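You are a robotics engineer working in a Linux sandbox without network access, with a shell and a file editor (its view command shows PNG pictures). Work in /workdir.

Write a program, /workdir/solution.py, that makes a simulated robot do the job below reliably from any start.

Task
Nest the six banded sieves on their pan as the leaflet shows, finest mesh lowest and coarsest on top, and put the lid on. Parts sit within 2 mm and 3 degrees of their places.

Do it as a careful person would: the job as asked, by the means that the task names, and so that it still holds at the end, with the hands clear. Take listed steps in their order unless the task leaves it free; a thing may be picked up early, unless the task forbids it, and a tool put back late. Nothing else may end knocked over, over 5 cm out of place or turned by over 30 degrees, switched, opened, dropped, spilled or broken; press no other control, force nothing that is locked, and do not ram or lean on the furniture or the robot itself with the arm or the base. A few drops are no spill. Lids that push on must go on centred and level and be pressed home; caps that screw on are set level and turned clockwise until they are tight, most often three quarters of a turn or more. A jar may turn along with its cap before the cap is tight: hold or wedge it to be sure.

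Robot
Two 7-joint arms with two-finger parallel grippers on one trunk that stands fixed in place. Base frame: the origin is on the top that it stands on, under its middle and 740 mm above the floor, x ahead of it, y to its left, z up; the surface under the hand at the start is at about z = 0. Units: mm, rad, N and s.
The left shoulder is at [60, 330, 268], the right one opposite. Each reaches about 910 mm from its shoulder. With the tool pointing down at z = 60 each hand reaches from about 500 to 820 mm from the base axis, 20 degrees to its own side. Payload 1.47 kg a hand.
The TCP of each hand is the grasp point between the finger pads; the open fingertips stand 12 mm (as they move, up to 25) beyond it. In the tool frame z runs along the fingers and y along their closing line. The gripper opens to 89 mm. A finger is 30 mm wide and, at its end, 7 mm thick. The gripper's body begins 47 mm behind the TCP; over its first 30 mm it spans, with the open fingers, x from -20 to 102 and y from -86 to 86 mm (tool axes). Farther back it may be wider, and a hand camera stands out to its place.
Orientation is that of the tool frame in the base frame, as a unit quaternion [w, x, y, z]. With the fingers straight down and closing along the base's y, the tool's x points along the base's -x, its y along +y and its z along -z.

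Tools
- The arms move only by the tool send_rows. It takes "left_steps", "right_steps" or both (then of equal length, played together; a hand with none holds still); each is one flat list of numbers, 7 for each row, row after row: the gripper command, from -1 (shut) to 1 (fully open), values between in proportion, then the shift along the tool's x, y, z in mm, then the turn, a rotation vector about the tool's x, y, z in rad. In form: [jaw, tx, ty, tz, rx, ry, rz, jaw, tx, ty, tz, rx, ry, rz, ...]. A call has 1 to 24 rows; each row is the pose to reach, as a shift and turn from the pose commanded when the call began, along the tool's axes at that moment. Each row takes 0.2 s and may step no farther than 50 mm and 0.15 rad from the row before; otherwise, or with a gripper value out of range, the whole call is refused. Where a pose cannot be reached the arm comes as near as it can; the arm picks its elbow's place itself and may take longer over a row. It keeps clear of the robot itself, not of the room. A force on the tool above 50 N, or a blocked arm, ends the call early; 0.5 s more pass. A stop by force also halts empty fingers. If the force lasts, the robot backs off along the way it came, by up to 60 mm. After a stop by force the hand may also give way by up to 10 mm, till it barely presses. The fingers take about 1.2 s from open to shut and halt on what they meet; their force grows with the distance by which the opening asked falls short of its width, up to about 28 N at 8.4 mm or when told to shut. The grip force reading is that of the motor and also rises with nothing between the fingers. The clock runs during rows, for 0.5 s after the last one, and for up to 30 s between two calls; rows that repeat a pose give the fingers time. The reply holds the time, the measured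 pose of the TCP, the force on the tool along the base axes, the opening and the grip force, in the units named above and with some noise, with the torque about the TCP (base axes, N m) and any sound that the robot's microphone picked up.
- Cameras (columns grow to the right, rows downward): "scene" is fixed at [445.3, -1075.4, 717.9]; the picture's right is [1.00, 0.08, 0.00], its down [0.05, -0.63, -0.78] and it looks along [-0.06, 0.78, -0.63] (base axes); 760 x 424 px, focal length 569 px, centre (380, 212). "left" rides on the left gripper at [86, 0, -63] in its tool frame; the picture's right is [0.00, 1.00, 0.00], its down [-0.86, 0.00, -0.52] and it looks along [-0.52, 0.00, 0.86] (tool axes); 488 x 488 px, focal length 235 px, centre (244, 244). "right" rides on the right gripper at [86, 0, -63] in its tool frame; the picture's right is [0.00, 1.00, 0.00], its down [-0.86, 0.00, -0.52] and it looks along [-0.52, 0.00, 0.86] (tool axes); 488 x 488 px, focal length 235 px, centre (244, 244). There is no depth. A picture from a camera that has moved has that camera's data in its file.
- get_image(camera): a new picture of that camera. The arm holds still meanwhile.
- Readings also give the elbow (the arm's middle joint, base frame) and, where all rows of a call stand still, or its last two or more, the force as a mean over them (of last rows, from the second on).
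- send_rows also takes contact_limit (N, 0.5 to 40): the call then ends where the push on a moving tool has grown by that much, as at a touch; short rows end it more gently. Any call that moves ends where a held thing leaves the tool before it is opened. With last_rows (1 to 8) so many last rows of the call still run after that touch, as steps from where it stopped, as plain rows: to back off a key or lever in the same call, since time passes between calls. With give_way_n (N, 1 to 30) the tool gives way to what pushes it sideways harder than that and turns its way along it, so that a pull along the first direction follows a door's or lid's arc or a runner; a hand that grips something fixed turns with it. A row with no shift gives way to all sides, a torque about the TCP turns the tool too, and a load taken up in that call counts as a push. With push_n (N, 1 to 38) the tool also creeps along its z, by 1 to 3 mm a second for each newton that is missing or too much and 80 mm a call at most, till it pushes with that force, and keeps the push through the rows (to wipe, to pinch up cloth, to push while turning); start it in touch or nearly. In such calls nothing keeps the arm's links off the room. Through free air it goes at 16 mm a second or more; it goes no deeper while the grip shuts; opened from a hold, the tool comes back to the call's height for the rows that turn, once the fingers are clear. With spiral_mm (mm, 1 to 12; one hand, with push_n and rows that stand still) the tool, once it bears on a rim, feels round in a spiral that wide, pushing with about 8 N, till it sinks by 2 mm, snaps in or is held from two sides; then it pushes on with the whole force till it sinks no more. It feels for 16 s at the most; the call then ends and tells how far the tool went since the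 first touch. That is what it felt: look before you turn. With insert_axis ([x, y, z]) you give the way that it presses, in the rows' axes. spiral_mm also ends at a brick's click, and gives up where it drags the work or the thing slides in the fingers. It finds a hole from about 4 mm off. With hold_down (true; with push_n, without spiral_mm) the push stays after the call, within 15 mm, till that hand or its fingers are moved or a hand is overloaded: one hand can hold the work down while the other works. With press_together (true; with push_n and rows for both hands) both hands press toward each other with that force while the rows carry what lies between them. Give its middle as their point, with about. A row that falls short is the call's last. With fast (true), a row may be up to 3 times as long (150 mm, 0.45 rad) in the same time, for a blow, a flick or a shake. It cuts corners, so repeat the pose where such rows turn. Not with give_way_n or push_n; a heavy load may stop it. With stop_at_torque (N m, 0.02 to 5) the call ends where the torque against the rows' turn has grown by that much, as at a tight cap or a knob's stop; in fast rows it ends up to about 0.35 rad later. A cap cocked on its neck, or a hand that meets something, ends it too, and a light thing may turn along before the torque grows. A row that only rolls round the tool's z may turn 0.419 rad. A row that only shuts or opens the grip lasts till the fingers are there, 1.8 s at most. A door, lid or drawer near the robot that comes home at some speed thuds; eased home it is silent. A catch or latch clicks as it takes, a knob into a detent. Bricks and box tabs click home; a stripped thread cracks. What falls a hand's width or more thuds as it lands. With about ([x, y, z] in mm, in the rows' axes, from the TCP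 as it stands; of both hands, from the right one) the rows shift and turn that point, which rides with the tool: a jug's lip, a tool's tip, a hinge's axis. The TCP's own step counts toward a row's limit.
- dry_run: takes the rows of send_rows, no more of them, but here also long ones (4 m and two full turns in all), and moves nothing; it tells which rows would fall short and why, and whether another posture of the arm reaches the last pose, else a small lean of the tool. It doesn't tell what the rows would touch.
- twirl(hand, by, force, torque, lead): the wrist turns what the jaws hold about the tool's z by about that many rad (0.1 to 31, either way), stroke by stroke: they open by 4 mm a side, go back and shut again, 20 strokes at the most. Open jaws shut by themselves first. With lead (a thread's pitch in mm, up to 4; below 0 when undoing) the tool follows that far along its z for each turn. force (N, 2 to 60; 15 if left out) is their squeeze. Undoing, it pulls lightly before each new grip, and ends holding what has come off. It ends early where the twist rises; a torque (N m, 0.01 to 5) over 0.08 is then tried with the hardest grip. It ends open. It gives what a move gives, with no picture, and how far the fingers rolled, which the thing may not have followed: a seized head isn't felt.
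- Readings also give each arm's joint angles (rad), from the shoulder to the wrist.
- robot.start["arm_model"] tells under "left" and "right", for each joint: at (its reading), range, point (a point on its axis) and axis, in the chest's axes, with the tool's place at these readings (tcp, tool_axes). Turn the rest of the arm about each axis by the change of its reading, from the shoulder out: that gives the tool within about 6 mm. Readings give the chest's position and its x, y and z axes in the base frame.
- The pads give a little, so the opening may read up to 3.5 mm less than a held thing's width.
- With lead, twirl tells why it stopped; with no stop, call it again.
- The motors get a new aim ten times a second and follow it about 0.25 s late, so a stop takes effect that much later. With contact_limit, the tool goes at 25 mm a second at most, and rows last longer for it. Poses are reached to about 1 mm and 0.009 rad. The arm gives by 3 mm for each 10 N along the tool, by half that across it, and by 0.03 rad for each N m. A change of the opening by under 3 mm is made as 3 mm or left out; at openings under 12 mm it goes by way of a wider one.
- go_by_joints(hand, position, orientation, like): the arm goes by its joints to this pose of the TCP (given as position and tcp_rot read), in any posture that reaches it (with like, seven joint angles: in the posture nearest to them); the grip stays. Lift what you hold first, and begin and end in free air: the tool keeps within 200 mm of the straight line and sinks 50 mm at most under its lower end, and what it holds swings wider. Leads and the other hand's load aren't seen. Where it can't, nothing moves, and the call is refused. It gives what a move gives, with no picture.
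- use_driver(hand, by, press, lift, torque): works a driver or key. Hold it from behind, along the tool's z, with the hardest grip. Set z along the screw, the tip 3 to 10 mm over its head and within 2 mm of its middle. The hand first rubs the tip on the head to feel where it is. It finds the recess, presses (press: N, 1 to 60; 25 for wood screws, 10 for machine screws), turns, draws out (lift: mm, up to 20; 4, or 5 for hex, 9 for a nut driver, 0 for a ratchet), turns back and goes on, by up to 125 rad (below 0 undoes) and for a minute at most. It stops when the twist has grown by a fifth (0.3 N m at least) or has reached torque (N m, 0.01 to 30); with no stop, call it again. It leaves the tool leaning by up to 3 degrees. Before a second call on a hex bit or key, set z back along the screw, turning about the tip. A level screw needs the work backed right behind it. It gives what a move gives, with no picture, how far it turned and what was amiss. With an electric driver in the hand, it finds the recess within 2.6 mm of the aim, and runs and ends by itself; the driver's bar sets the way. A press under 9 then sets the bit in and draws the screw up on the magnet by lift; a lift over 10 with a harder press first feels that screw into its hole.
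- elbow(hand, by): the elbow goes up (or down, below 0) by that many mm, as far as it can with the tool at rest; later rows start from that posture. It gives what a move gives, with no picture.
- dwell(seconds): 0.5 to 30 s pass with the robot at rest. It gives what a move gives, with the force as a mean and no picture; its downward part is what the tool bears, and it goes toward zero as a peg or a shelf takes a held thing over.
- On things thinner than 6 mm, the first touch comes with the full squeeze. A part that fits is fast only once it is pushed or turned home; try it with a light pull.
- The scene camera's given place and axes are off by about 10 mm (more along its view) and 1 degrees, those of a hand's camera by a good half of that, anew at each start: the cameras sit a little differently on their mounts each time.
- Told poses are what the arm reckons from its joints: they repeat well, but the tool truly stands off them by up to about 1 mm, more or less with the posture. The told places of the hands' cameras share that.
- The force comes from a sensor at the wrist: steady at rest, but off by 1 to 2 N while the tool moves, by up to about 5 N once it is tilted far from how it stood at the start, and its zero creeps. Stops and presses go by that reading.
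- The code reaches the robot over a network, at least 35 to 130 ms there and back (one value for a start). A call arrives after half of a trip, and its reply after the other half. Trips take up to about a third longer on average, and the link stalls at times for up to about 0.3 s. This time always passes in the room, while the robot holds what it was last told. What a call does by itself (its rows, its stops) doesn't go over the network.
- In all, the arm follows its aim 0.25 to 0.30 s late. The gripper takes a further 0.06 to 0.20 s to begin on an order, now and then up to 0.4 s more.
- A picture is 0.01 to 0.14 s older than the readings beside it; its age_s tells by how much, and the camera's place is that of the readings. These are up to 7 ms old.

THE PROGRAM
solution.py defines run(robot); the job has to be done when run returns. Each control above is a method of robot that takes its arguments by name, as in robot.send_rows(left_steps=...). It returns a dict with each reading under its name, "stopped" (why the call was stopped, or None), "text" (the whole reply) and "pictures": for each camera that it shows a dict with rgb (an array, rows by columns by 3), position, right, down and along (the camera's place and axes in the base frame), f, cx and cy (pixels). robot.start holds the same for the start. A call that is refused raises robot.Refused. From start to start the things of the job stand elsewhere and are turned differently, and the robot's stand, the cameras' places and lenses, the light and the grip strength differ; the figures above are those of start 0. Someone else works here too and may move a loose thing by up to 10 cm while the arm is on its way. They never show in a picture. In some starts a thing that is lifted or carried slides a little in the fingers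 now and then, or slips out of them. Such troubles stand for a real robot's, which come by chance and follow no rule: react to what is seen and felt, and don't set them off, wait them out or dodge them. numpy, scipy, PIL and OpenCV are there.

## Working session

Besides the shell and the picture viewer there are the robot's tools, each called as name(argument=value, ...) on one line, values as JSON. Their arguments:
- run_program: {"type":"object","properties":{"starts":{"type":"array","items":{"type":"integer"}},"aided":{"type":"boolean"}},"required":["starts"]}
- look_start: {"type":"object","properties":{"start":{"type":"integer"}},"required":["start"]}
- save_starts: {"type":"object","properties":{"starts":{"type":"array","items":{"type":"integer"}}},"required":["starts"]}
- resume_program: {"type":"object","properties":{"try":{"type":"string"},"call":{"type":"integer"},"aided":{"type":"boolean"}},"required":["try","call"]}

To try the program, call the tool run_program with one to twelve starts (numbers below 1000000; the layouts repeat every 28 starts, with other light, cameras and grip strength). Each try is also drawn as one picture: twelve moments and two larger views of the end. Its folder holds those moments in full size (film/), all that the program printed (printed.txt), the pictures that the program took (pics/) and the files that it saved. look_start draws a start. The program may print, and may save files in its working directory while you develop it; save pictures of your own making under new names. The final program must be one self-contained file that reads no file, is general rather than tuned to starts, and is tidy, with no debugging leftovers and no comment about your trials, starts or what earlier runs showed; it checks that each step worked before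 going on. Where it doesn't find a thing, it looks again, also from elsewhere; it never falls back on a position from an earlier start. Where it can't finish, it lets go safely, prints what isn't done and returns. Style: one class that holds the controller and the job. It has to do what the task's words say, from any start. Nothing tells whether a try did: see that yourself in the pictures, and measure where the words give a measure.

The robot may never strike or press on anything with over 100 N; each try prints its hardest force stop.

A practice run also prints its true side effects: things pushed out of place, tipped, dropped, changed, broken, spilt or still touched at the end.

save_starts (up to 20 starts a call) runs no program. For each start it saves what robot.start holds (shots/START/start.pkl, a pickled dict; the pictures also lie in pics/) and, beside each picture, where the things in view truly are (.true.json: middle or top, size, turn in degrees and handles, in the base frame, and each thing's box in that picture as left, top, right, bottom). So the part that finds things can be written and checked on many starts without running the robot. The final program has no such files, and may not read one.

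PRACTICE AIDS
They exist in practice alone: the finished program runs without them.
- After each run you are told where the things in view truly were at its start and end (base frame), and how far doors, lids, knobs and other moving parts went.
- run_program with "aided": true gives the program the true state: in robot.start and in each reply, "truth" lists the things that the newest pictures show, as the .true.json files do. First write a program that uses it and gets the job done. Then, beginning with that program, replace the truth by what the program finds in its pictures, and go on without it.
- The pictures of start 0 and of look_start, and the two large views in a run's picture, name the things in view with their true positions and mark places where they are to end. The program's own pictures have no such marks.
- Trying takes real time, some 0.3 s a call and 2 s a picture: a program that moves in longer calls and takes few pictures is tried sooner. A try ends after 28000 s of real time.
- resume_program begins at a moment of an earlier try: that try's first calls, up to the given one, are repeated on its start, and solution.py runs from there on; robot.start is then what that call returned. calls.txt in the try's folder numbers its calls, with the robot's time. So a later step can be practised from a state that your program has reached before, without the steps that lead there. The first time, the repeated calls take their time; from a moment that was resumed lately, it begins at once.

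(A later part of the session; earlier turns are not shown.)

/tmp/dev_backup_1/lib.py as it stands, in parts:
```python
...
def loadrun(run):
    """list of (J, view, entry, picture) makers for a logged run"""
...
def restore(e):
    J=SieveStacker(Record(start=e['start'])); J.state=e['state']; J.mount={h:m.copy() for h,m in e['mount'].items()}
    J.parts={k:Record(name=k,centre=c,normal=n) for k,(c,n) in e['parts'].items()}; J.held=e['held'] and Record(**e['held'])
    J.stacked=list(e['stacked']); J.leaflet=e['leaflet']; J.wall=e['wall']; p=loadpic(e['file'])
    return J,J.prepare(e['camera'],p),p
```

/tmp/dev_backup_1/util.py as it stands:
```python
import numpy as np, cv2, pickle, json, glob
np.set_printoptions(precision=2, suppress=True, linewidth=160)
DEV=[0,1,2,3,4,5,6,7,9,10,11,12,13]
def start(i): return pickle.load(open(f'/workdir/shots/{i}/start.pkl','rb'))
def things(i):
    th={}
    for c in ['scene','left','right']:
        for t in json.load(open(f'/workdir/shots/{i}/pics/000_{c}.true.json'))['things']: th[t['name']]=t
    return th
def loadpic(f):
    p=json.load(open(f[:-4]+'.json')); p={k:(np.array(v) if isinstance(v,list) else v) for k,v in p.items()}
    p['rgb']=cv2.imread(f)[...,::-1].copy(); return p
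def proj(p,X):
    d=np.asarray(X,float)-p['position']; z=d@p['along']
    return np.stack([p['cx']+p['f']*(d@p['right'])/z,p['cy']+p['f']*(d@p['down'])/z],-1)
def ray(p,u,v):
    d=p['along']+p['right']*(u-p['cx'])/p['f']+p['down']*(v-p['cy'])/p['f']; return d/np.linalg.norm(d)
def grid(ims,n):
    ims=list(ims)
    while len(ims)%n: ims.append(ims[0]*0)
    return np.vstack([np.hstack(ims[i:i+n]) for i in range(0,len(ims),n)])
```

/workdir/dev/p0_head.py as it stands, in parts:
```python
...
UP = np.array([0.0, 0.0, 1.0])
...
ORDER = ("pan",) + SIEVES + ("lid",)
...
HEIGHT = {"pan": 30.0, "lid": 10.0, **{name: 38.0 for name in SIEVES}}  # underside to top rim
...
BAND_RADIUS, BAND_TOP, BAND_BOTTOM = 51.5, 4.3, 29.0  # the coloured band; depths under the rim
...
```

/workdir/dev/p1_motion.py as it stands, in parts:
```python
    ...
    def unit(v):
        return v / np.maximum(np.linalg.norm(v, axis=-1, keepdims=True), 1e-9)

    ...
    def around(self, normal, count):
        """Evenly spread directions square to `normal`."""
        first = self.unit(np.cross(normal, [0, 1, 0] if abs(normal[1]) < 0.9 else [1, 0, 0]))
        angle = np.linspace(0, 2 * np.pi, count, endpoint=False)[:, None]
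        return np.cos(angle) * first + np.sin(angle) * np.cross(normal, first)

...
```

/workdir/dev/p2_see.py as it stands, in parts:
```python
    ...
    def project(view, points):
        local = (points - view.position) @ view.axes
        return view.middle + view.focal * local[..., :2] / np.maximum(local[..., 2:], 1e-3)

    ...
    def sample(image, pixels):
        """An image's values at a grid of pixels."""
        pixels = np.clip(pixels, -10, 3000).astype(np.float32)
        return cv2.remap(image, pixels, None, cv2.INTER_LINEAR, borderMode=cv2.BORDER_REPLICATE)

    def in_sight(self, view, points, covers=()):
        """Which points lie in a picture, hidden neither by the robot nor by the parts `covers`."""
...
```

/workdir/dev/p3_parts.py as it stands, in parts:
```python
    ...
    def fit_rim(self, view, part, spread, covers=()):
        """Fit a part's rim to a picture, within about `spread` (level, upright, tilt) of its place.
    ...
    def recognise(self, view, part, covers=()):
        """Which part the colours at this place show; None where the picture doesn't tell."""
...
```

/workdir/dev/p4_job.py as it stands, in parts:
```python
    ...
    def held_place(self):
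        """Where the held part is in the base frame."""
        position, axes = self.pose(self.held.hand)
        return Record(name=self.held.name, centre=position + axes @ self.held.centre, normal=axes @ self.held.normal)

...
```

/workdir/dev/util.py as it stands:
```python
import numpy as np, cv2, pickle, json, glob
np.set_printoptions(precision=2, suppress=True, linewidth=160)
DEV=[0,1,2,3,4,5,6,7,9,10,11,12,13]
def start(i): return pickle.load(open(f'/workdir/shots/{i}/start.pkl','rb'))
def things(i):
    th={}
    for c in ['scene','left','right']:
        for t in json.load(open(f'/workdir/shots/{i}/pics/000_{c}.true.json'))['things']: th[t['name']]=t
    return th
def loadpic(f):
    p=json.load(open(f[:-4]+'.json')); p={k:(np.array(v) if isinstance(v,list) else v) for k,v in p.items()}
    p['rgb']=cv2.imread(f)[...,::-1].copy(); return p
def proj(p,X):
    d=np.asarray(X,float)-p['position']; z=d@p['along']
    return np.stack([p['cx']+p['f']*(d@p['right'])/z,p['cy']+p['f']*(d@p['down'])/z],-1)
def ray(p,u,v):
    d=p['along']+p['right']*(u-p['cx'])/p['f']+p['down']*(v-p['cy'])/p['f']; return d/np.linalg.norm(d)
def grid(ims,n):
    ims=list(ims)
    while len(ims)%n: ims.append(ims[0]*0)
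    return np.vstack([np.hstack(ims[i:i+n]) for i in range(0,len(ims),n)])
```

run_program(starts=[28,30,33,35], aided=true)

```text
start 28: the program ran to its end; ended at 161 s after 139 calls; force stops 0; side effects: none; picture: runs/009_start28/film.png
truly, at the start (base frame, mm): red-banded sieve middle [496.0, -139.0, 19.0], turned -85.0 degrees; blue-banded sieve middle [112.0, 80.0, 19.0], turned 132.0 degrees; yellow-banded sieve middle [270.0, -344.0, 19.0], turned 49.0 degrees; green-banded sieve middle [392.0, -9.0, 19.0], turned 32.0 degrees; white-banded sieve middle [392.0, -559.0, 19.0], turned 40.0 degrees; black-banded sieve middle [166.0, -76.0, 19.0], turned -73.0 degrees; small sieve lid middle [678.0, -406.0, 17.0], turned 113.0 degrees; sieve stack leaflet middle [581.0, 65.0, 133.0], turned -43.0 degrees; small sieve pan middle [301.0, -194.0, 15.0], turned -45.0 degrees
truly, at the end (base frame, mm): red-banded sieve middle [303.0, -195.0, 41.0], turned -137.0 degrees; blue-banded sieve middle [303.0, -195.0, 71.0], turned 43.0 degrees; yellow-banded sieve middle [303.0, -195.0, 102.0], turned 36.0 degrees; green-banded sieve middle [392.0, -9.0, 19.0], turned 32.0 degrees; white-banded sieve middle [392.0, -559.0, 19.0], turned 40.0 degrees; black-banded sieve middle [166.0, -76.0, 19.0], turned -73.0 degrees; small sieve lid middle [678.0, -406.0, 17.0], turned 113.0 degrees; small sieve pan middle [303.0, -195.0, 15.0], turned -69.0 degrees; sieve stack leaflet middle [581.0, 65.0, 133.0], turned -43.0 degrees; sealed sample jar middle [311.0, 410.0, 57.0], turned -25.0 degrees
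08 -0.14] seen 0.00 found 0.00 TRUE [303.0, -195.0, 102.0] tilt 1 err [-0.53 -0.55 -0.78]
 #137 t159.1 send r p[324.7, -239.8, 121.9] q[-0.003, 0.973, 0.232, -0.001] F[0.2, 0.1, 0.1] o23.9 J[ 0.27 -0.51  0.06  2.84  0.05  0.81 -0.18]  
 #138 t160.9 send r p[323.9, -239.3, 189.3] q[0.001, 0.972, 0.236, -0.001] F[0.1, 0.1, 0.1] o23.9 J[ 0.27 -0.65  0.06  2.72  0.04  1.07 -0.18]  
 #139 look right
    note yellow c[ 302.93 -195.66  120.96] tilt[ 0.76 -0.39] seen 0.89 found 0.97 TRUE [303.0, -195.0, 102.0] tilt 1 err [-0.32 -0.53 -0.03]
RESULT yellow miss [1.94 0.41 0.84] abs 0.96 tilt [ 0.76 -0.39] below [ 0.13 -0.15] [303.0, -195.0, 102.0]
The sieves are nested on their pan, with the lid on.
.
.
.
.
.
.
.
.
.
.
.
.
.
.
.
.
.
.
.
.
.
.
.
.
.
.
.
.
.
.
.
.
.
.
.
.
.
.
.
.
.
.
.
.
.
.
.
.
.
.
.
.
.
.
.
.
.
.
.
.
.
.
.
.
.
.
.
.
.
.
.
.
.
.
.
.
.
.
.
.
.
.
.
.
.
.
.
.
.
.
.
.
.
.
.
.
.
.
.
.
.
.
.
.
.
.
.
.
.
.
.
.
.
.
.
.
.
.
.
.
.
.
.
.
.
.
.
.
.
.
.
.
.
.
.
.
.
.
.
.
.
.
.
.
.
.
.
.
.
.
.
.
.
.
.
.
.
.
.
.
.
.
.
.
.
.
.
.
.
.
.
.
.
.
.
.
.
.
.
.
.
.
.
.
.
.
.
.
.
.
.
.
.
.
.
.
.
.
.
.
.
.
.
.
.
.
.
.
.
.
.
.
.
.
.
.
.
.
.
.
.
.
.
.
.
.
.
.
.
.
.
.
.
.
.
.
.
.
.
.
.
.
.
.
.
.
.
.
.
.
.
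.
.
.
.
.
.
.
.
.
.
.
.
.
.
.
.
.
.
.
.
.
.
.
.
.
.
.
.
.
.
.
.
.
.
.
.
.
.
.
.
.
.
.
.
.
.
.
.
.
.
.
.
.
.
.
.
.
.
.
.
.
.
.
.
.
.
.
.
.
.
.
.
.
.
.
.
.
.
.
.
.
.
.
.
.
.
.
.
.
.
.
.
.
.
.
.
.
.
.
.
.
.
.
.
.
.
.
.
.
.
.
.
.
.
.
.
.
.
.
.
.
.
.
.
.
.
.
.
.
.
.
.
.
.
.
.
.
.
.
.
.
.
.
.
.
.
.
.
.
.
.
.
.
.
.
.
.
.
.
.
.
.
.
.
.
.
.
.
.
.
.
.
.
.
.
.
.
.
.
.
.
.
.
.
.
.
.
.
.
.
.
.
.
.
.
.
.
.
.
.
.
.
.
.
.
.
.
.
.
.
.
.
.
.
.
.
.
.
.
.
.
.
.
.
.
.
.
.
.
.
.
.
.
.
.
.
.
.
.
.
.
.
.
.
.
.
.
.
.
.
.
.
.
.
.
.
.
.
.
.
.
.
.
.
.
.
.
.
.
.
.
.
.
.
.
.
.
.
.
.
.
.
.
.
.
.
.
.
.
.
.
.
.
.
.
.
.
.
.
.
.
.
.
.
.
.
.
.
.
.
.
.
.
.
.
.
.
.
.
.
.
.
.
.
.
.
.
.
.
.
.
.
.
.
.
.
.
.
.
.
.
.
.
.
.
.
.
.
.
.
.
.
.
.
.
.
.
.
.
.
.
.
.
.
.
.
.
.
.
.
.
.
.
.
.
.
.
.
.
.
.
.
.
.
.
.
.
.
.
.
.
.
.
.
.
.
.
.
.
.
.
.
.
.
.
.
.
.
.
.
.
.
.
.
.
.
.
.
.
.
.
.
.
.
.
.
.
.
.
.
.
.
.
.
.
.
.
.
.
.
.
.
.
.
.
.
.
.
.
.
.
.
.
.
.
.
.
.
.
.
.
.
.
.
.
.
.
.
.
.
.
.
.
.
.
.
.
.
.
.
.
.
.
.
.
.
.
.
.
.
.
.
.
.
.
.
.
.
.
.
.
.
.
.
.
.
.
.
.
.
.
.
.
.
.
.
.
.
.
.
.
.
.
.
.
.
.
.
.
.
.
.
.
.
.
.
.
.
.
.
.
.
.
.
.
.
.
.
.
.
.
.
.
.
.
.
.
.
.
.
.
.
.
.
.
.
.
.
.
.
.
.
.
.
.
.
.
.
.
.
.
.
.
.
.
.
.
.
.
.
.
.
.
.
.
.
.
.
.
.
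.
.
.
.
.
.
.
.
.
.
.
.
.
.
.
.
.
.
.
.
.
.
.
.
.
.
.
.
.
.
.
.
.
.
.
.
.
.
.
.
.
.
.
.
.
.
.
.
.

start 30: the program ran to its end; ended at 209 s after 164 calls; force stops 0; side effects: none; picture: runs/009_start30/film.png
truly, at the start (base frame, mm): red-banded sieve middle [496.0, -224.0, 19.0], turned 81.0 degrees; blue-banded sieve middle [116.0, -106.0, 19.0], turned -70.0 degrees; yellow-banded sieve middle [323.0, -375.0, 19.0], turned -142.0 degrees; green-banded sieve middle [327.0, -49.0, 19.0], turned -136.0 degrees; white-banded sieve middle [514.0, -523.0, 19.0], turned -121.0 degrees; black-banded sieve middle [207.0, 32.0, 19.0], turned 27.0 degrees; small sieve lid middle [731.0, -296.0, 17.0], turned 68.0 degrees; sieve stack leaflet middle [565.0, 50.0, 133.0], turned -49.0 degrees; small sieve pan middle [301.0, -194.0, 15.0], turned -45.0 degrees
truly, at the end (base frame, mm): red-banded sieve middle [302.0, -194.0, 42.0], turned 31.0 degrees; blue-banded sieve middle [302.0, -195.0, 72.0], turned -125.0 degrees; yellow-banded sieve middle [302.0, -195.0, 102.0], turned -123.0 degrees; green-banded sieve middle [327.0, -49.0, 19.0], turned -136.0 degrees; white-banded sieve middle [514.0, -523.0, 19.0], turned -121.0 degrees; black-banded sieve middle [207.0, 32.0, 19.0], turned 27.0 degrees; small sieve lid middle [731.0, -296.0, 17.0], turned 68.0 degrees; small sieve pan middle [302.0, -195.0, 15.0], turned -70.0 degrees; sieve stack leaflet middle [565.0, 50.0, 133.0], turned -49.0 degrees; sealed sample jar middle [311.0, 410.0, 57.0], turned -25.0 degrees
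 -0.38] seen 0.00 found 0.00 TRUE [302.0, -195.0, 102.0] tilt 1 err [-1.29 -0.26 -1.1 ]
 #162 t207.1 send r p[317.0, -242.5, 120.9] q[-0.004, 0.989, 0.145, -0.001] F[0.1, -0.4, 0.2] o24.1 J[ 0.26 -0.55  0.07  2.87  0.06  0.82 -0.02]  
 #163 t208.9 send r p[316.5, -242.3, 188.5] q[0.0, 0.989, 0.15, -0.001] F[-0.2, -0.4, -0.1] o24.1 J[ 0.26 -0.68  0.07  2.74  0.05  1.08 -0.01]  
 #164 look right
    note yellow c[ 301.11 -195.28  120.31] tilt[ 0.45 -0.62] seen 0.89 found 1.00 TRUE [302.0, -195.0, 102.0] tilt 1 err [-1.04 -0.08 -0.68]
RESULT yellow miss [ 1.26  0.36 -0.  ] abs 0.31 tilt [ 0.45 -0.62] below [0.66 0.35] [302.0, -195.0, 102.0]
The sieves are nested on their pan, with the lid on.
.
.
.
.
.
.
.
.
.
.
.
.
.
.
.
.
.
.
.
.
.
.
.
.
.
.
.
.
.
.
.
.
.
.
.
.
.
.
.
.
.
.
.
.
.
.
.
.
.
.
.
.
.
.
.
.
.
.
.
.
.
.
.
.
.
.
.
.
.
.
.
.
.
.
.
.
.
.
.
.
.
.
.
.
.
.
.
.
.
.
.
.
.
.
.
.
.
.
.
.
.
.
.
.
.
.
.
.
.
.
.
.
.
.
.
.
.
.
.
.
.
.
.
.
.
.
.
.
.
.
.
.
.
.
.
.
.
.
.
.
.
.
.
.
.
.
.
.
.
.
.
.
.
.
.
.
.
.
.
.
.
.
.
.
.
.
.
.
.
.
.
.
.
.
.
.
.
.
.
.
.
.
.
.
.
.
.
.
.
.
.
.
.
.
.
.
.
.
.
.
.
.
.
.
.
.
.
.
.
.
.
.
.
.
.
.
.
.
.
.
.
.
.
.
.
.
.
.
.
.
.
.
.
.
.
.
.
.
.
.
.
.
.
.
.
.
.
.
.
.
.
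.
.
.
.
.
.
.
.
.
.
.
.
.
.
.
.
.
.
.
.
.
.
.
.
.
.
.
.
.
.
.
.
.
.
.
.
.
.
.
.
.
.
.
.
.
.
.
.
.
.
.
.
.
.
.
.
.
.
.
.
.
.
.
.
.
.
.
.
.
.
.
.
.
.
.
.
.
.
.
.
.
.
.
.
.
.
.
.
.
.
.
.
.
.
.
.
.
.
.
.
.
.
.
.
.
.
.
.
.
.
.
.
.
.
.
.
.
.
.
.
.
.
.
.
.
.
.
.
.
.
.
.
.
.
.
.
.
.
.
.
.
.
.
.
.
.
.
.
.
.
.
.
.
.
.
.
.
.
.
.
.
.
.
.
.
.
.
.
.
.
.
.
.
.
.
.
.
.
.
.
.
.
.
.
.
.
.
.
.
.
.
.
.
.
.
.
.
.
.
.
.
.
.
.
.
.
.
.
.
.
.
.
.
.
.
.
.
.
.
.
.
.
.
.
.
.
.
.
.
.
.
.
.
.
.
.
.
.
.
.
.
.
.
.
.
.
.
.
.
.
.
.
.
.
.
.
.
.
.
.
.
.
.
.
.
.
.
.
.
.
.
.
.
.
.
.
.
.
.
.
.
.
.
.
.
.
.
.
.
.
.
.
.
.
.
.
.
.
.
.
.
.
.
.
.
.
.
.
.
.
.
.
.
.
.
.
.
.
.
.
.
.
.
.
.
.
.
.
.
.
.
.
.
.
.
.
.
.
.
.
.
.
.
.
.
.
.
.
.
.
.
.
.
.
.
.
.
.
.
.
.
.
.
.
.
.
.
.
.
.
.
.
.
.
.
.
.
.
.
.
.
.
.
.
.
.
.
.
.
.
.
.
.
.
.
.
.
.
.
.
.
.
.
.
.
.
.
.
.
.
.
.
.
.
.
.
.
.
.
.
.
.
.
.
.
.
.
.
.
.
.
.
.
.
.
.
.
.
.
.
.
.
.
.
.
.
.
.
.
.
.
.
.
.
.
.
.
.
.
.
.
.
.
.
.
.
.
.
.
.
.
.
.
.
.
.
.
.
.
.
.
.
.
.
.
.
.
.
.
.
.
.
.
.
.
.
.
.
.
.
.
.
.
.
.
.
.
.
.
.
.
.
.
.
.
.
.
.
.
.
.
.
.
.
.
.
.
.
.
.
.
.
.
.
.
.
.
.
.
.
.
.
.
.
.
.
.
.
.
.
.
.
.
.
.
.
.
.
.
.
.
.
.
.
.
.
.
.
.
.
.
.
.
.
.
.
.
.
.
.
.
.
.
.
.
.
.
.
.
.
.
.
.
.
.
.
.
.
.
.
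.
.
.
.
.
.
.
.
.
.
.
.
.
.
.
.
.
.
.
.
.
.
.
.
.
.
.
.
.
.
.
.
.
.
.
.
.
.
.
.
.
.
.
.
.
.
.
.
.

start 33: the program ran to its end; ended at 161 s after 138 calls; force stops 0; side effects: none; picture: runs/009_start33/film.png
truly, at the start (base frame, mm): red-banded sieve middle [428.0, -295.0, 19.0], turned 101.0 degrees; blue-banded sieve middle [405.0, -28.0, 19.0], turned -173.0 degrees; yellow-banded sieve middle [290.0, -180.0, 19.0], turned -91.0 degrees; green-banded sieve middle [370.0, 163.0, 19.0], turned -147.0 degrees; white-banded sieve middle [235.0, -361.0, 19.0], turned -91.0 degrees; black-banded sieve middle [214.0, 116.0, 19.0], turned -113.0 degrees; small sieve lid middle [377.0, -448.0, 17.0], turned -118.0 degrees; sieve stack leaflet middle [613.0, 12.0, 133.0], turned -92.0 degrees; small sieve pan middle [275.0, -50.0, 15.0], turned -90.0 degrees
truly, at the end (base frame, mm): red-banded sieve middle [278.0, -53.0, 42.0], turned 62.0 degrees; blue-banded sieve middle [277.0, -53.0, 72.0], turned 131.0 degrees; yellow-banded sieve middle [277.0, -53.0, 102.0], turned -115.0 degrees; green-banded sieve middle [370.0, 163.0, 19.0], turned -147.0 degrees; white-banded sieve middle [235.0, -361.0, 19.0], turned -91.0 degrees; black-banded sieve middle [214.0, 116.0, 19.0], turned -113.0 degrees; small sieve lid middle [377.0, -448.0, 17.0], turned -118.0 degrees; small sieve pan middle [277.0, -53.0, 15.0], turned -112.0 degrees; sieve stack leaflet middle [613.0, 12.0, 133.0], turned -92.0 degrees
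0.44  0.2 ] seen 0.00 found 0.00 TRUE [277.0, -53.0, 102.0] tilt 1 err [ 0.56  0.39 -1.92]
 #136 t158.7 send l p[227.2, -49.6, 121.9] q[0.001, -0.686, 0.728, -0.001] F[-0.4, -0.1, -0.2] o24.1 J[ 1.07 -0.02  0.08  2.4  -0.    0.76 -0.47]  
 #137 t160.5 send l p[227.0, -48.8, 188.2] q[0.0, -0.689, 0.725, 0.002] F[-0.1, -0.8, -0.3] o24.1 J[ 1.06 -0.14  0.09  2.31  0.02  0.97 -0.48]  
 #138 look left
    note yellow c[276.38 -53.36 121.44] tilt[-0.52  0.09] seen 0.86 found 0.98 TRUE [277.0, -53.0, 102.0] tilt 1 err [-0.45 -0.39  0.44]
RESULT yellow miss [-0.5  -2.29  1.68] abs 1.44 tilt [-0.52  0.09] below [ 0.54 -0.02] [277.0, -53.0, 102.0]
The sieves are nested on their pan, with the lid on.
.
.
.
.
.
.
.
.
.
.
.
.
.
.
.
.
.
.
.
.
.
.
.
.
.
.
.
.
.
.
.
.
.
.
.
.
.
.
.
.
.
.
.
.
.
.
.
.
.
.
.
.
.
.
.
.
.
.
.
.
.
.
.
.
.
.
.
.
.
.
.
.
.
.
.
.
.
.
.
.
.
.
.
.
.
.
.
.
.
.
.
.
.
.
.
.
.
.
.
.
.
.
.
.
.
.
.
.
.
.
.
.
.
.
.
.
.
.
.
.
.
.
.
.
.
.
.
.
.
.
.
.
.
.
.
.
.
.
.
.
.
.
.
.
.
.
.
.
.
.
.
.
.
.
.
.
.
.
.
.
.
.
.
.
.
.
.
.
.
.
.
.
.
.
.
.
.
.
.
.
.
.
.
.
.
.
.
.
.
.
.
.
.
.
.
.
.
.
.
.
.
.
.
.
.
.
.
.
.
.
.
.
.
.
.
.
.
.
.
.
.
.
.
.
.
.
.
.
.
.
.
.
.
.
.
.
.
.
.
.
.
.
.
.
.
.
.
.
.
.
.
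.
.
.
.
.
.
.
.
.
.
.
.
.
.
.
.
.
.
.
.
.
.
.
.
.
.
.
.
.
.
.
.
.
.
.
.
.
.
.
.
.
.
.
.
.
.
.
.
.
.
.
.
.
.
.
.
.
.
.
.
.
.
.
.
.
.
.
.
.
.
.
.
.
.
.
.
.
.
.
.
.
.
.
.
.
.
.
.
.
.
.
.
.
.
.
.
.
.
.
.
.
.
.
.
.
.
.
.
.
.
.
.
.
.
.
.
.
.
.
.
.
.
.
.
.
.
.
.
.
.
.
.
.
.
.
.
.
.
.
.
.
.
.
.
.
.
.
.
.
.
.
.
.
.
.
.
.
.
.
.
.
.
.
.
.
.
.
.
.
.
.
.
.
.
.
.
.
.
.
.
.
.
.
.
.
.
.
.
.
.
.
.
.
.
.
.
.
.
.
.
.
.
.
.
.
.
.
.
.
.
.
.
.
.
.
.
.
.
.
.
.
.
.
.
.
.
.
.
.
.
.
.
.
.
.
.
.
.
.
.
.
.
.
.
.
.
.
.
.
.
.
.
.
.
.
.
.
.
.
.
.
.
.
.
.
.
.
.
.
.
.
.
.
.
.
.
.
.
.
.
.
.
.
.
.
.
.
.
.
.
.
.
.
.
.
.
.
.
.
.
.
.
.
.
.
.
.
.
.
.
.
.
.
.
.
.
.
.
.
.
.
.
.
.
.
.
.
.
.
.
.
.
.
.
.
.
.
.
.
.
.
.
.
.
.
.
.
.
.
.
.
.
.
.
.
.
.
.
.
.
.
.
.
.
.
.
.
.
.
.
.
.
.
.
.
.
.
.
.
.
.
.
.
.
.
.
.
.
.
.
.
.
.
.
.
.
.
.
.
.
.
.
.
.
.
.
.
.
.
.
.
.
.
.
.
.
.
.
.
.
.
.
.
.
.
.
.
.
.
.
.
.
.
.
.
.
.
.
.
.
.
.
.
.
.
.
.
.
.
.
.
.
.
.
.
.
.
.
.
.
.
.
.
.
.
.
.
.
.
.
.
.
.
.
.
.
.
.
.
.
.
.
.
.
.
.
.
.
.
.
.
.
.
.
.
.
.
.
.
.
.
.
.
.
.
.
.
.
.
.
.
.
.
.
.
.
.
.
.
.
.
.
.
.
.
.
.
.
.
.
.
.
.
.
.
.
.
.
.
.
.
.
.
.
.
.
.
.
.
.
.
.
.
.
.
.
.
.
.
.
.
.
.
.
.
.
.
.
.
.
.
.
.
.
.
.
.
.
.
.
.
.
.
.
.
.
.
.
.
.
.
.
.
.
.
.
.
.
.
.
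.
.
.
.
.
.
.
.
.
.
.
.
.
.
.
.
.
.
.
.
.
.
.
.
.
.
.
.
.
.
.
.
.
.
.
.
.
.
.
.
.
.
.
.
.
.
.
.
.

start 35: the program ran to its end; ended at 165 s after 138 calls; force stops 0; side effects: none; picture: runs/009_start35/film.png
truly, at the start (base frame, mm): red-banded sieve middle [239.0, -418.0, 19.0], turned -129.0 degrees; blue-banded sieve middle [322.0, 112.0, 19.0], turned -165.0 degrees; yellow-banded sieve middle [426.0, -183.0, 19.0], turned 116.0 degrees; green-banded sieve middle [537.0, 6.0, 19.0], turned -79.0 degrees; white-banded sieve middle [151.0, -622.0, 19.0], turned 71.0 degrees; small sieve lid middle [382.0, -683.0, 17.0], turned 63.0 degrees; sealed sample jar middle [710.0, 170.0, 57.0], turned -70.0 degrees; sieve stack leaflet middle [640.0, -315.0, 133.0], turned -93.0 degrees; sealed sample jar middle [690.0, 280.0, 57.0], turned -90.0 degrees; small sieve pan middle [275.0, -250.0, 15.0], turned -90.0 degrees
truly, at the end (base frame, mm): red-banded sieve middle [276.0, -251.0, 41.0], turned -130.0 degrees; blue-banded sieve middle [276.0, -251.0, 71.0], turned 117.0 degrees; yellow-banded sieve middle [276.0, -251.0, 101.0], turned 94.0 degrees; green-banded sieve middle [537.0, 6.0, 19.0], turned -79.0 degrees; white-banded sieve middle [151.0, -622.0, 19.0], turned 71.0 degrees; black-banded sieve middle [210.0, -79.0, 19.0], turned 132.0 degrees; small sieve lid middle [382.0, -683.0, 17.0], turned 63.0 degrees; small sieve pan middle [276.0, -251.0, 15.0], turned -106.0 degrees; sieve stack leaflet middle [640.0, -315.0, 133.0], turned -93.0 degrees
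[-0.56  0.29] seen 0.00 found 0.00 TRUE [276.0, -251.0, 101.0] tilt 0 err [0.3  0.4  0.96]
 #136 t163.4 send r p[286.0, -202.0, 122.4] q[0.004, 0.994, -0.112, 0.001] F[0.1, 0.4, 0.4] o24.0 J[ 0.44 -0.6   0.09  2.9   0.06  0.85  0.7 ]  
 #137 t165.3 send r p[285.6, -202.7, 189.1] q[0.006, 0.994, -0.111, -0.003] F[0.0, 0.2, 0.6] o24.0 J[ 0.43 -0.72  0.08  2.76  0.05  1.12  0.69]  
 #138 look right
    note yellow c[ 275.57 -251.09  120.13] tilt[ 0.2 -0. ] seen 0.87 found 1.00 TRUE [276.0, -251.0, 101.0] tilt 0 err [-0.5  -0.09  0.13]
RESULT yellow miss [ 0.6  -0.15 -1.27] abs 0.13 tilt [ 0.2 -0. ] below [ 0.79 -0.83] [276.0, -251.0, 101.0]
The sieves are nested on their pan, with the lid on.
.
.
.
.
.
.
.
.
.
.
.
.
.
.
.
.
.
.
.
.
.
.
.
.
.
.
.
.
.
.
.
.
.
.
.
.
.
.
.
.
.
.
.
.
.
.
.
.
.
.
.
.
.
.
.
.
.
.
.
.
.
.
.
.
.
.
.
.
.
.
.
.
.
.
.
.
.
.
.
.
.
.
.
.
.
.
.
.
.
.
.
.
.
.
.
.
.
.
.
.
.
.
.
.
.
.
.
.
.
.
.
.
.
.
.
.
.
.
.
.
.
.
.
.
.
.
.
.
.
.
.
.
.
.
.
.
.
.
.
.
.
.
.
.
.
.
.
.
.
.
.
.
.
.
.
.
.
.
.
.
.
.
.
.
.
.
.
.
.
.
.
.
.
.
.
.
.
.
.
.
.
.
.
.
.
.
.
.
.
.
.
.
.
.
.
.
.
.
.
.
.
.
.
.
.
.
.
.
.
.
.
.
.
.
.
.
.
.
.
.
.
.
.
.
.
.
.
.
.
.
.
.
.
.
.
.
.
.
.
.
.
.
.
.
.
.
.
.
.
.
.
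.
.
.
.
.
.
.
.
.
.
.
.
.
.
.
.
.
.
.
.
.
.
.
.
.
.
.
.
.
.
.
.
.
.
.
.
.
.
.
.
.
.
.
.
.
.
.
.
.
.
.
.
.
.
.
.
.
.
.
.
.
.
.
.
.
.
.
.
.
.
.
.
.
.
.
.
.
.
.
.
.
.
.
.
.
.
.
.
.
.
.
.
.
.
.
.
.
.
.
.
.
.
.
.
.
.
.
.
.
.
.
.
.
.
.
.
.
.
.
.
.
.
.
.
.
.
.
.
.
.
.
.
.
.
.
.
.
.
.
.
.
.
.
.
.
.
.
.
.
.
.
.
.
.
.
.
.
.
.
.
.
.
.
.
.
.
.
.
.
.
.
.
.
.
.
.
.
.
.
.
.
.
.
.
.
.
.
.
.
.
.
.
.
.
.
.
.
.
.
.
.
.
.
.
.
.
.
.
.
.
.
.
.
.
.
.
.
.
.
.
.
.
.
.
.
.
.
.
.
.
.
.
.
.
.
.
.
.
.
.
.
.
.
.
.
.
.
.
.
.
.
.
.
.
.
.
.
.
.
.
.
.
.
.
.
.
.
.
.
.
.
.
.
.
.
.
.
.
.
.
.
.
.
.
.
.
.
.
.
.
.
.
.
.
.
.
.
.
.
.
.
.
.
.
.
.
.
.
.
.
.
.
.
.
.
.
.
.
.
.
.
.
.
.
.
.
.
.
.
.
.
.
.
.
.
.
.
.
.
.
.
.
.
.
.
.
.
.
.
.
.
.
.
.
.
.
.
.
.
.
.
.
.
.
.
.
.
.
.
.
.
.
.
.
.
.
.
.
.
.
.
.
.
.
.
.
.
.
.
.
.
.
.
.
.
.
.
.
.
.
.
.
.
.
.
.
.
.
.
.
.
.
.
.
.
.
.
.
.
.
.
.
.
.
.
.
.
.
.
.
.
.
.
.
.
.
.
.
.
.
.
.
.
.
.
.
.
.
.
.
.
.
.
.
.
.
.
.
.
.
.
.
.
.
.
.
.
.
.
.
.
.
.
.
.
.
.
.
.
.
.
.
.
.
.
.
.
.
.
.
.
.
.
.
.
.
.
.
.
.
.
.
.
.
.
.
.
.
.
.
.
.
.
.
.
.
.
.
.
.
.
.
.
.
.
.
.
.
.
.
.
.
.
.
.
.
.
.
.
.
.
.
.
.
.
.
.
.
.
.
.
.
.
.
.
.
.
.
.
.
.
.
.
.
.
.
.
.
.
.
.
.
.
.
.
.
.
.
.
.
.
.
.
.
.
.
.
.
.
.
.
.
.
.
.
.
.
.
.
.
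.
.
.
.
.
.
.
.
.
.
.
.
.
.
.
.
.
.
.
.
.
.
.
.
.
.
.
.
.
.
.
.
.
.
.
.
.
.
.
.
.
.
.
.
.
.
.
.
.
```

```bash
cd /workdir; for s in 28 30 33 35; do echo == $s; grep -h TWIST runs/009_start$s/printed.txt | python3 -c "
import sys,re
cur=None
for l in sys.stdin:
    m=re.match(r'TWIST (\w+) (\d) (\w+) \[(.*?)\] Fz (\S+) Tz (\S+) pan \[.*?\] (\S+) (.*)',l)
    st=eval(m[8])
    if m[3]=='touch': print(); print(m[1],m[2],end=': ')
    print('z%.1f T%.2f p%d %d/%d |'%(float(m[4].split()[2]),float(m[6]),float(m[7]),st[-1][0]%10,round(st[-1][1])),end=' ')
    if m[3]=='8': print([(int(a),round(b)) for a,b in st],end='')
"; echo; done
```

```text
== 28

red 2: z1.0 T-0.00 p-45 2/6 | z-0.0 T0.00 p-45 1/2 | z-0.0 T0.03 p-46 1/-2 | z0.2 T0.02 p-48 1/-4 | z0.8 T0.00 p-49 2/-8 | z0.7 T0.02 p-51 2/-11 | z0.6 T0.01 p-51 2/8 | z0.2 T0.00 p-52 1/4 | z0.4 T-0.00 p-50 2/6 | z0.5 T0.01 p-48 2/8 | [(42, 8)]
blue 4: z0.9 T0.02 p-48 3/11 | z0.2 T0.06 p-49 3/7 | z-0.5 T-0.05 p-49 2/3 | z-0.7 T-0.03 p-49 2/0 | z-0.8 T0.09 p-50 1/-2 | z-1.1 T-0.02 p-50 1/-2 | z-0.9 T0.11 p-51 2/-5 | z-0.9 T0.09 p-52 2/-7 | z-0.8 T-0.04 p-51 1/-4 | z-1.1 T-0.06 p-51 1/1 | [(41, -2), (71, 1)]
yellow 7: z-0.0 T0.05 p-51 1/-2 | z0.1 T0.13 p-54 1/-2 | z0.2 T0.12 p-55 2/-4 | z-0.1 T0.12 p-58 2/-5 | z-0.2 T0.14 p-60 2/-8 | z0.3 T0.17 p-63 2/-8 | z0.3 T0.11 p-66 2/-9 | z0.5 T0.14 p-69 2/-10 | z0.5 T-0.14 p-69 2/-10 | z0.1 T-0.08 p-69 2/-7 | [(41, 0), (71, 0), (102, -7)]
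== 30

red 2: z0.1 T-0.02 p-45 1/1 | z-0.2 T-0.01 p-46 1/-2 | z0.1 T0.00 p-47 2/-6 | z0.2 T-0.01 p-49 2/-8 | z0.2 T-0.05 p-50 2/10 | z0.2 T-0.00 p-50 2/6 | z-0.2 T-0.04 p-50 1/2 | z-0.5 T0.00 p-51 1/-2 | z-0.4 T-0.04 p-51 1/2 | z-0.0 T-0.07 p-49 2/4 | [(42, 4)]
blue 4: z0.1 T-0.01 p-49 1/0 | z-0.4 T0.06 p-49 1/-2 | z-0.5 T0.09 p-50 1/-2 | z-0.5 T0.05 p-53 1/-2 | z-0.4 T0.10 p-56 2/-2 | z-0.5 T0.06 p-59 2/-2 | z-0.2 T0.07 p-61 2/-2 | z-0.6 T0.09 p-63 2/-2 | z-0.2 T-0.08 p-62 2/0 | z-0.9 T-0.07 p-62 2/0 | [(42, -6), (72, 0)]
yellow 7: z1.5 T-0.03 p-62 3/-10 | z0.8 T0.10 p-62 3/11 | z0.6 T0.10 p-62 3/8 | z0.2 T0.09 p-63 2/5 | z-0.2 T0.10 p-63 2/0 | z-0.2 T0.08 p-65 2/-2 | z-0.3 T0.11 p-68 2/-2 | z-0.6 T0.15 p-71 2/-2 | z-0.5 T-0.15 p-71 2/1 | z-0.4 T-0.15 p-70 2/2 | [(42, 11), (72, 2), (102, 2)]
== 33

red 2: z0.2 T0.00 p-90 2/8 | z-0.1 T0.02 p-91 2/4 | z-0.6 T0.06 p-91 1/0 | z-0.4 T0.01 p-92 1/-2 | z-0.1 T-0.01 p-94 2/-6 | z0.2 T0.02 p-96 2/-8 | z0.3 T0.04 p-98 2/11 | z0.2 T-0.01 p-98 2/7 | z0.1 T0.00 p-97 2/10 | z0.1 T-0.00 p-96 2/-8 | [(42, -8)]
blue 4: z4.4 T-0.00 p-96 6/-10 | z0.6 T0.07 p-97 3/-10 | z0.3 T0.10 p-97 3/-11 | z0.1 T0.08 p-97 3/10 | z-0.4 T-0.06 p-98 2/8 | z-0.3 T0.07 p-98 2/6 | z-1.0 T0.06 p-98 1/2 | z-0.9 T0.06 p-98 1/-2 | z-0.6 T0.05 p-98 1/2 | z-0.8 T-0.05 p-97 2/4 | [(41, 0), (72, 4)]
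yellow 7: z0.7 T0.03 p-97 2/2 | z-0.4 T0.18 p-98 1/0 | z-0.3 T0.13 p-98 1/-2 | z-0.9 T0.19 p-100 1/-2 | z-0.9 T0.12 p-103 1/-2 | z-0.9 T0.18 p-106 1/-2 | z-0.7 T0.14 p-110 2/-2 | z-0.9 T0.18 p-112 2/-2 | z-0.6 T-0.10 p-112 2/0 | z-0.7 T-0.10 p-112 2/2 | [(42, -6), (72, 2), (102, 2)]
== 35

red 2: z0.6 T0.01 p-90 2/11 | z0.5 T-0.01 p-91 2/8 | z0.2 T0.02 p-91 1/3 | z-0.3 T0.02 p-92 1/0 | z-0.1 T0.05 p-93 1/-4 | z0.1 T0.03 p-95 2/-6 | z0.3 T0.01 p-96 2/-10 | z0.5 T0.00 p-97 2/8 | z0.4 T-0.01 p-96 2/-10 | z0.1 T0.00 p-95 2/-6 | [(42, -6)]
blue 4: z0.7 T0.01 p-95 3/8 | z-0.3 T0.05 p-95 2/2 | z-0.5 T0.07 p-96 2/0 | z-0.6 T0.10 p-98 2/-2 | z-0.5 T0.03 p-100 2/-2 | z-0.5 T0.05 p-103 2/-2 | z-0.7 T0.11 p-105 2/-2 | z-0.5 T0.08 p-107 2/-2 | z-1.2 T-0.02 p-104 1/0 | z-1.3 T-0.03 p-100 2/-2 | [(42, 6), (72, -2)]
yellow 7: z2.2 T-0.02 p-100 4/10 | z0.1 T0.15 p-100 2/8 | z-0.0 T0.11 p-101 2/8 | z-0.1 T0.13 p-101 2/4 | z-0.1 T0.09 p-101 2/0 | z-0.2 T0.10 p-102 2/-4 | z-0.2 T0.15 p-103 2/-6 | z-0.1 T0.17 p-106 2/-8 | z-0.5 T-0.04 p-106 2/-6 | z-0.4 T-0.08 p-106 1/0 | [(41, -2), (71, 0), (101, 0)]
```

```bash
cd /workdir/dev; cat > t_rec.py <<'E'
exec(open('/workdir/dev/lib.py').read())
import collections
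out=[]
for run in sys.argv[1:]:
    log=loadrun(run); T={}
    for e in log[::1]:
        if e['camera']=='scene' or e['why'][-1] not in ('search','calibrate'): continue
        J,v,p=restore(e)
        for n,t in e['true'].items():
            if n not in ORDER or t['tilt']>2 or (e['held'] and e['held']['name']==n) or n in e['stacked'][:-1]: continue
            part=Record(name=n,centre=np.array([*t['centre'][:2],t['foot_top_z'][0]+HEIGHT[n]]),normal=UP)
            ray=part.centre-v.position
            if np.hypot(*ray[:2])>-1.5*ray[2]: continue
            f=J.fit_rim(v,part,(8,5,.01))
            if f is None or f.seen<.5 or f.found<.6: continue
            J.debug=None; r=J.recognise(v,f)
            if n=='lid': out.append((run,e['n'],n,r)); continue
            b,fl,fa=J.debug; out.append((run,e['n'],n,r,b.light,b.red,b.yellow,fl.light,fl.red,fl.yellow,fa))
pickle.dump(out,open(f'/tmp/rec_{sys.argv[1]}.pkl','wb'))
E
(python3 t_rec.py 008_start9 008_start12 008_start1 008_start3 008_start6 008_start11 008_start28 &  python3 t_rec.py 008_start10 008_start41 008_start30 008_start33 008_start35; wait); python3 - <<'E'
import pickle,glob,numpy as np,collections
R=sum((pickle.load(open(f,'rb')) for f in glob.glob('/tmp/rec_*.pkl')),[])
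print(collections.Counter((r[2],r[3]) for r in R))
for n in ('white','black'):
    for run in sorted({r[0] for r in R}):
        a=np.array([r[4:] for r in R if r[2]==n and r[0]==run and r[4]==r[4]])
        if len(a): print(n,run,len(a),'light',np.round(np.percentile(a[:,0],[0,50,100]),2),'red',np.round(np.percentile(a[:,1],[0,100]),3),'yel',np.round(np.percentile(a[:,2],[0,100]),3),'floor',np.round(np.nanpercentile(a[:,3],[0,50,100]),2),np.round(np.nanmax(a[:,5]),3))
E
```

```text
Counter({('black', 'black'): 101, ('green', 'green'): 92, ('yellow', 'yellow'): 90, ('red', 'red'): 86, ('pan', 'pan'): 85, ('blue', 'blue'): 83, ('white', None): 70, ('lid', 'lid'): 66, ('black', None): 53, ('blue', None): 41, ('green', None): 36, ('pan', None): 33, ('white', 'white'): 19, ('red', None): 14, ('yellow', None): 11, ('lid', None): 5, ('black', 'pan'): 1})
white 008_start1 4 light [0.5  0.77 1.27] red [0.003 0.018] yel [0.006 0.027] floor [0.53 0.57 0.66] 0.022
white 008_start10 6 light [0.52 0.55 0.61] red [0.009 0.014] yel [0.02  0.025] floor [0.59 0.64 0.67] 0.021
white 008_start11 5 light [0.52 0.89 1.22] red [0.004 0.011] yel [0.006 0.018] floor [0.57 0.6  0.72] 0.018
white 008_start12 12 light [0.56 0.65 0.84] red [0.009 0.022] yel [0.011 0.031] floor [0.33 0.45 0.53] 0.028
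white 008_start3 6 light [0.53 0.67 0.76] red [0.006 0.019] yel [0.011 0.028] floor [0.39 0.56 0.59] 0.025
white 008_start30 3 light [0.62 0.89 0.95] red [0.005 0.007] yel [0.007 0.015] floor [0.53 0.6  0.61] 0.017
white 008_start33 3 light [0.62 0.62 0.69] red [0.01  0.013] yel [0.017 0.025] floor [0.61 0.61 0.79] 0.022
white 008_start35 2 light [0.9  1.08 1.26] red [0.004 0.006] yel [0.007 0.008] floor [0.56 0.56 0.57] 0.021
white 008_start41 3 light [0.5  0.83 1.15] red [0.003 0.017] yel [0.008 0.027] floor [0.49 0.51 0.55] 0.024
white 008_start6 3 light [0.51 0.59 0.79] red [0.006 0.013] yel [0.011 0.028] floor [0.22 0.67 0.75] 0.023
white 008_start9 17 light [0.51 0.58 1.13] red [0.005 0.021] yel [0.008 0.039] floor [0.36 0.56 0.6 ] 0.029
black 008_start1 4 light [0.25 0.29 0.4 ] red [0.023 0.038] yel [0.033 0.074] floor [0.67 0.75 0.8 ] 0.021
black 008_start10 44 light [0.15 0.29 0.61] red [-0.002  0.034] yel [-0.006  0.038] floor [0.33 0.47 0.56] 0.03
black 008_start11 10 light [0.19 0.3  0.53] red [0.    0.026] yel [-0.003  0.029] floor [0.54 0.64 0.67] 0.019
black 008_start12 8 light [0.2  0.3  0.44] red [-0.004  0.023] yel [0.007 0.037] floor [0.32 0.44 0.55] 0.037
black 008_start28 5 light [0.24 0.49 0.69] red [-0.001  0.032] yel [0.002 0.028] floor [0.54 0.57 0.63] 0.026
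black 008_start3 7 light [0.16 0.32 0.52] red [-0.001  0.019] yel [0.006 0.03 ] floor [0.39 0.45 0.48] 0.027
black 008_start30 7 light [0.13 0.34 0.54] red [0.005 0.029] yel [0.01  0.038] floor [0.47 0.57 0.6 ] 0.023
black 008_start33 6 light [0.28 0.43 0.7 ] red [0.006 0.045] yel [0.009 0.07 ] floor [0.53 0.56 0.58] 0.022
black 008_start35 1 light [0.42 0.42 0.42] red [0.009 0.009] yel [0.042 0.042] floor [0.66 0.66 0.66] 0.015
black 008_start41 8 light [0.21 0.4  0.54] red [0.012 0.095] yel [0.007 0.182] floor [0.41 0.48 0.66] 0.171
black 008_start6 5 light [0.14 0.16 0.43] red [0.009 0.064] yel [0.013 0.068] floor [0.37 0.43 0.46] 0.028
black 008_start9 21 light [0.18 0.21 0.3 ] red [-0.006  0.053] yel [0.003 0.045] floor [0.37 0.46 0.52] 0.032
```

```bash
cd /workdir/dev; cat > t_bw.py <<'E'
exec(open('/workdir/dev/lib.py').read())
out=[]
for run in sys.argv[1:]:
    log=loadrun(run)
    for e in log:
        if e['camera']=='scene': continue
        todo=[(n,t) for n,t in e['true'].items() if n in ('white','black') and t['tilt']<=2 and not (e['held'] and e['held']['name']==n) and n not in e['stacked'][:-1]]
        if not todo: continue
        J,v,p=restore(e)
        for n,t in todo:
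            part=Record(name=n,centre=np.array([*t['centre'][:2],t['foot_top_z'][0]+HEIGHT[n]]),normal=UP)
            ray=part.centre-v.position
            if np.hypot(*ray[:2])>-1.5*ray[2]: continue
            cov=[J.held_place()] if J.held else []
            f=J.fit_rim(v,part,(8,5,.01),cov)
            if f is None or f.seen<.5 or f.found<.6: continue
            o=J.around(f.normal,240); deps=np.arange(0,38.1,1.0)
            wall=np.array([f.centre-d*f.normal+BAND_RADIUS*o for d in deps]); rays=wall-v.position
            facing=-(J.unit(rays)*o).sum(-1); sh=120-np.argmax(facing[16])
            col=J.sample(v.colour,J.project(v,wall)); seen=J.in_sight(v,wall,cov)
            out.append(dict(run=run,n=e['n'],name=n,col=np.roll(col,sh,1),seen=np.roll(seen,sh,1),facing=np.roll(facing,sh,1),dist=np.linalg.norm(ray),f=v.focal))
pickle.dump(out,open(f'/tmp/bw_{sys.argv[1]}.pkl','wb'))
E
(python3 t_bw.py 008_start9 008_start12 008_start1 008_start3 008_start6 008_start11 008_start28 006_start13 &  python3 t_bw.py 008_start10 008_start41 008_start30 008_start33 008_start35 006_start5 006_start0; wait); python3 - <<'E'
import pickle,glob,numpy as np,cv2
R=sum((pickle.load(open(f,'rb')) for f in glob.glob('/tmp/bw_*.pkl')),[])
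R=[r for r in R if r['facing'][16].max()*24.7*r['f']/r['dist']>3 and r['facing'][16].max()>.15]
print(len(R)); rng=np.random.default_rng(0); cols=[]
for n in ('white','black'):
    A=[r for r in R if r['name']==n]; A=[A[i] for i in rng.permutation(len(A))[:42]]; T=[]
    for r in A:
        im=np.clip(r['col'][:,60:180,::-1]*170,0,255).astype(np.uint8); im[~r['seen'][:,60:180]]=(0,0,120); im[r['facing'][:,60:180]<.1]=(120,0,0)
        T.append(cv2.copyMakeBorder(cv2.resize(im,None,fx=2,fy=1.6),1,1,1,1,0))
    cols+= [np.vstack(T[i*14:(i+1)*14]) for i in range(3)]
cv2.imwrite('/workdir/m1.png',np.hstack(cols))
E
```

```text
429
```

View /workdir/m1.png

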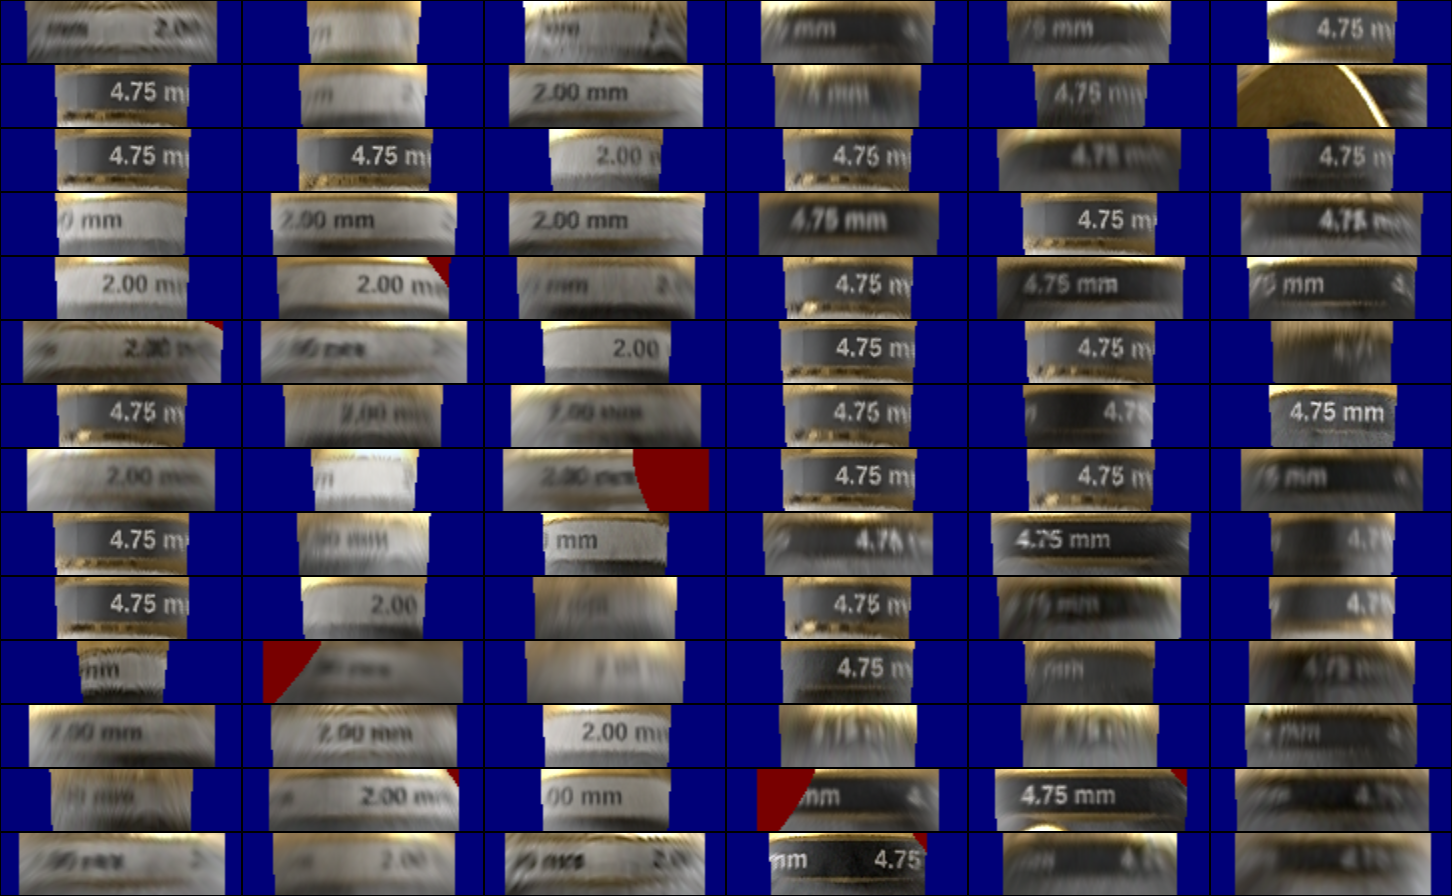

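```bash
cd /workdir/dev; cat > t_bw2.py <<'E'
import pickle,glob,numpy as np,cv2
R=sum((pickle.load(open(f,'rb')) for f in glob.glob('/tmp/bw_*.pkl')),[])
keys={(r['run'],r['n']) for r in R if r['name']=='black'}
P=[]
for r in R:
    fa=r['facing'][16]; w=fa*24.7*r['f']/r['dist']
    ok=(w>3)&(fa>max(.15,.5*fa.max()))&r['seen'][8:25].all(0)
    if ok.sum()<12: continue
    L=r['col'].mean(2)[:,ok]
    mid=L[13:20].mean(0); edge=(L[8:10].mean(0)+L[23:25].mean(0))/2
    ridge=np.log(mid/edge)
    twin=r['name']=='white' and any(b['name']=='black' and b['run']==r['run'] and b['n']==r['n'] and abs(b['dist']-r['dist'])<25 for b in R)
    if twin: continue
    P.append((r['name']=='white',np.median(L[12:25]),np.percentile(ridge,10),np.percentile(ridge,90),ridge.mean(),w.max(),r['run'],r['n']))
im=np.full((700,1400,3),255,np.uint8)
for p in P:
    for k,y in enumerate((p[2]+p[3],2*p[4])):
        cv2.circle(im,(int(k*700+p[1]*500),int(400-y*400)),2 if p[5]<6 else 4,(0,0,255) if p[0] else (0,0,0),1)
for k in range(2):
    for x in np.arange(0,1.4,.25): cv2.line(im,(int(k*700+x*500),0),(int(k*700+x*500),700),(220,220,220))
for y in np.arange(-.6,1,.2): cv2.line(im,(0,int(400-y*400)),(1400,int(400-y*400)),(220,220,220) if abs(y)>.01 else (100,200,100))
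cv2.imwrite('/workdir/m1.png',im)
print([(p[6],p[7],round(p[1],2),round(p[2]+p[3],2),round(p[5])) for p in P if (p[0] and p[2]+p[3]>0)])
E
python3 t_bw2.py
```

```text
[('008_start35', 18, np.float32(0.89), np.float32(0.0), 6), ('006_start5', 167, np.float32(0.37), np.float32(0.55), 9), ('006_start5', 248, np.float32(0.44), np.float32(0.95), 13), ('006_start5', 284, np.float32(0.48), np.float32(0.81), 9), ('006_start5', 300, np.float32(0.49), np.float32(0.87), 9), ('006_start5', 303, np.float32(0.51), np.float32(0.79), 9), ('006_start5', 376, np.float32(0.49), np.float32(0.89), 9), ('006_start5', 400, np.float32(0.46), np.float32(0.9), 13), ('006_start0', 141, np.float32(0.51), np.float32(0.55), 9), ('008_start1', 27, np.float32(0.86), np.float32(0.04), 6), ('008_start6', 141, np.float32(0.88), np.float32(0.0), 8)]
```

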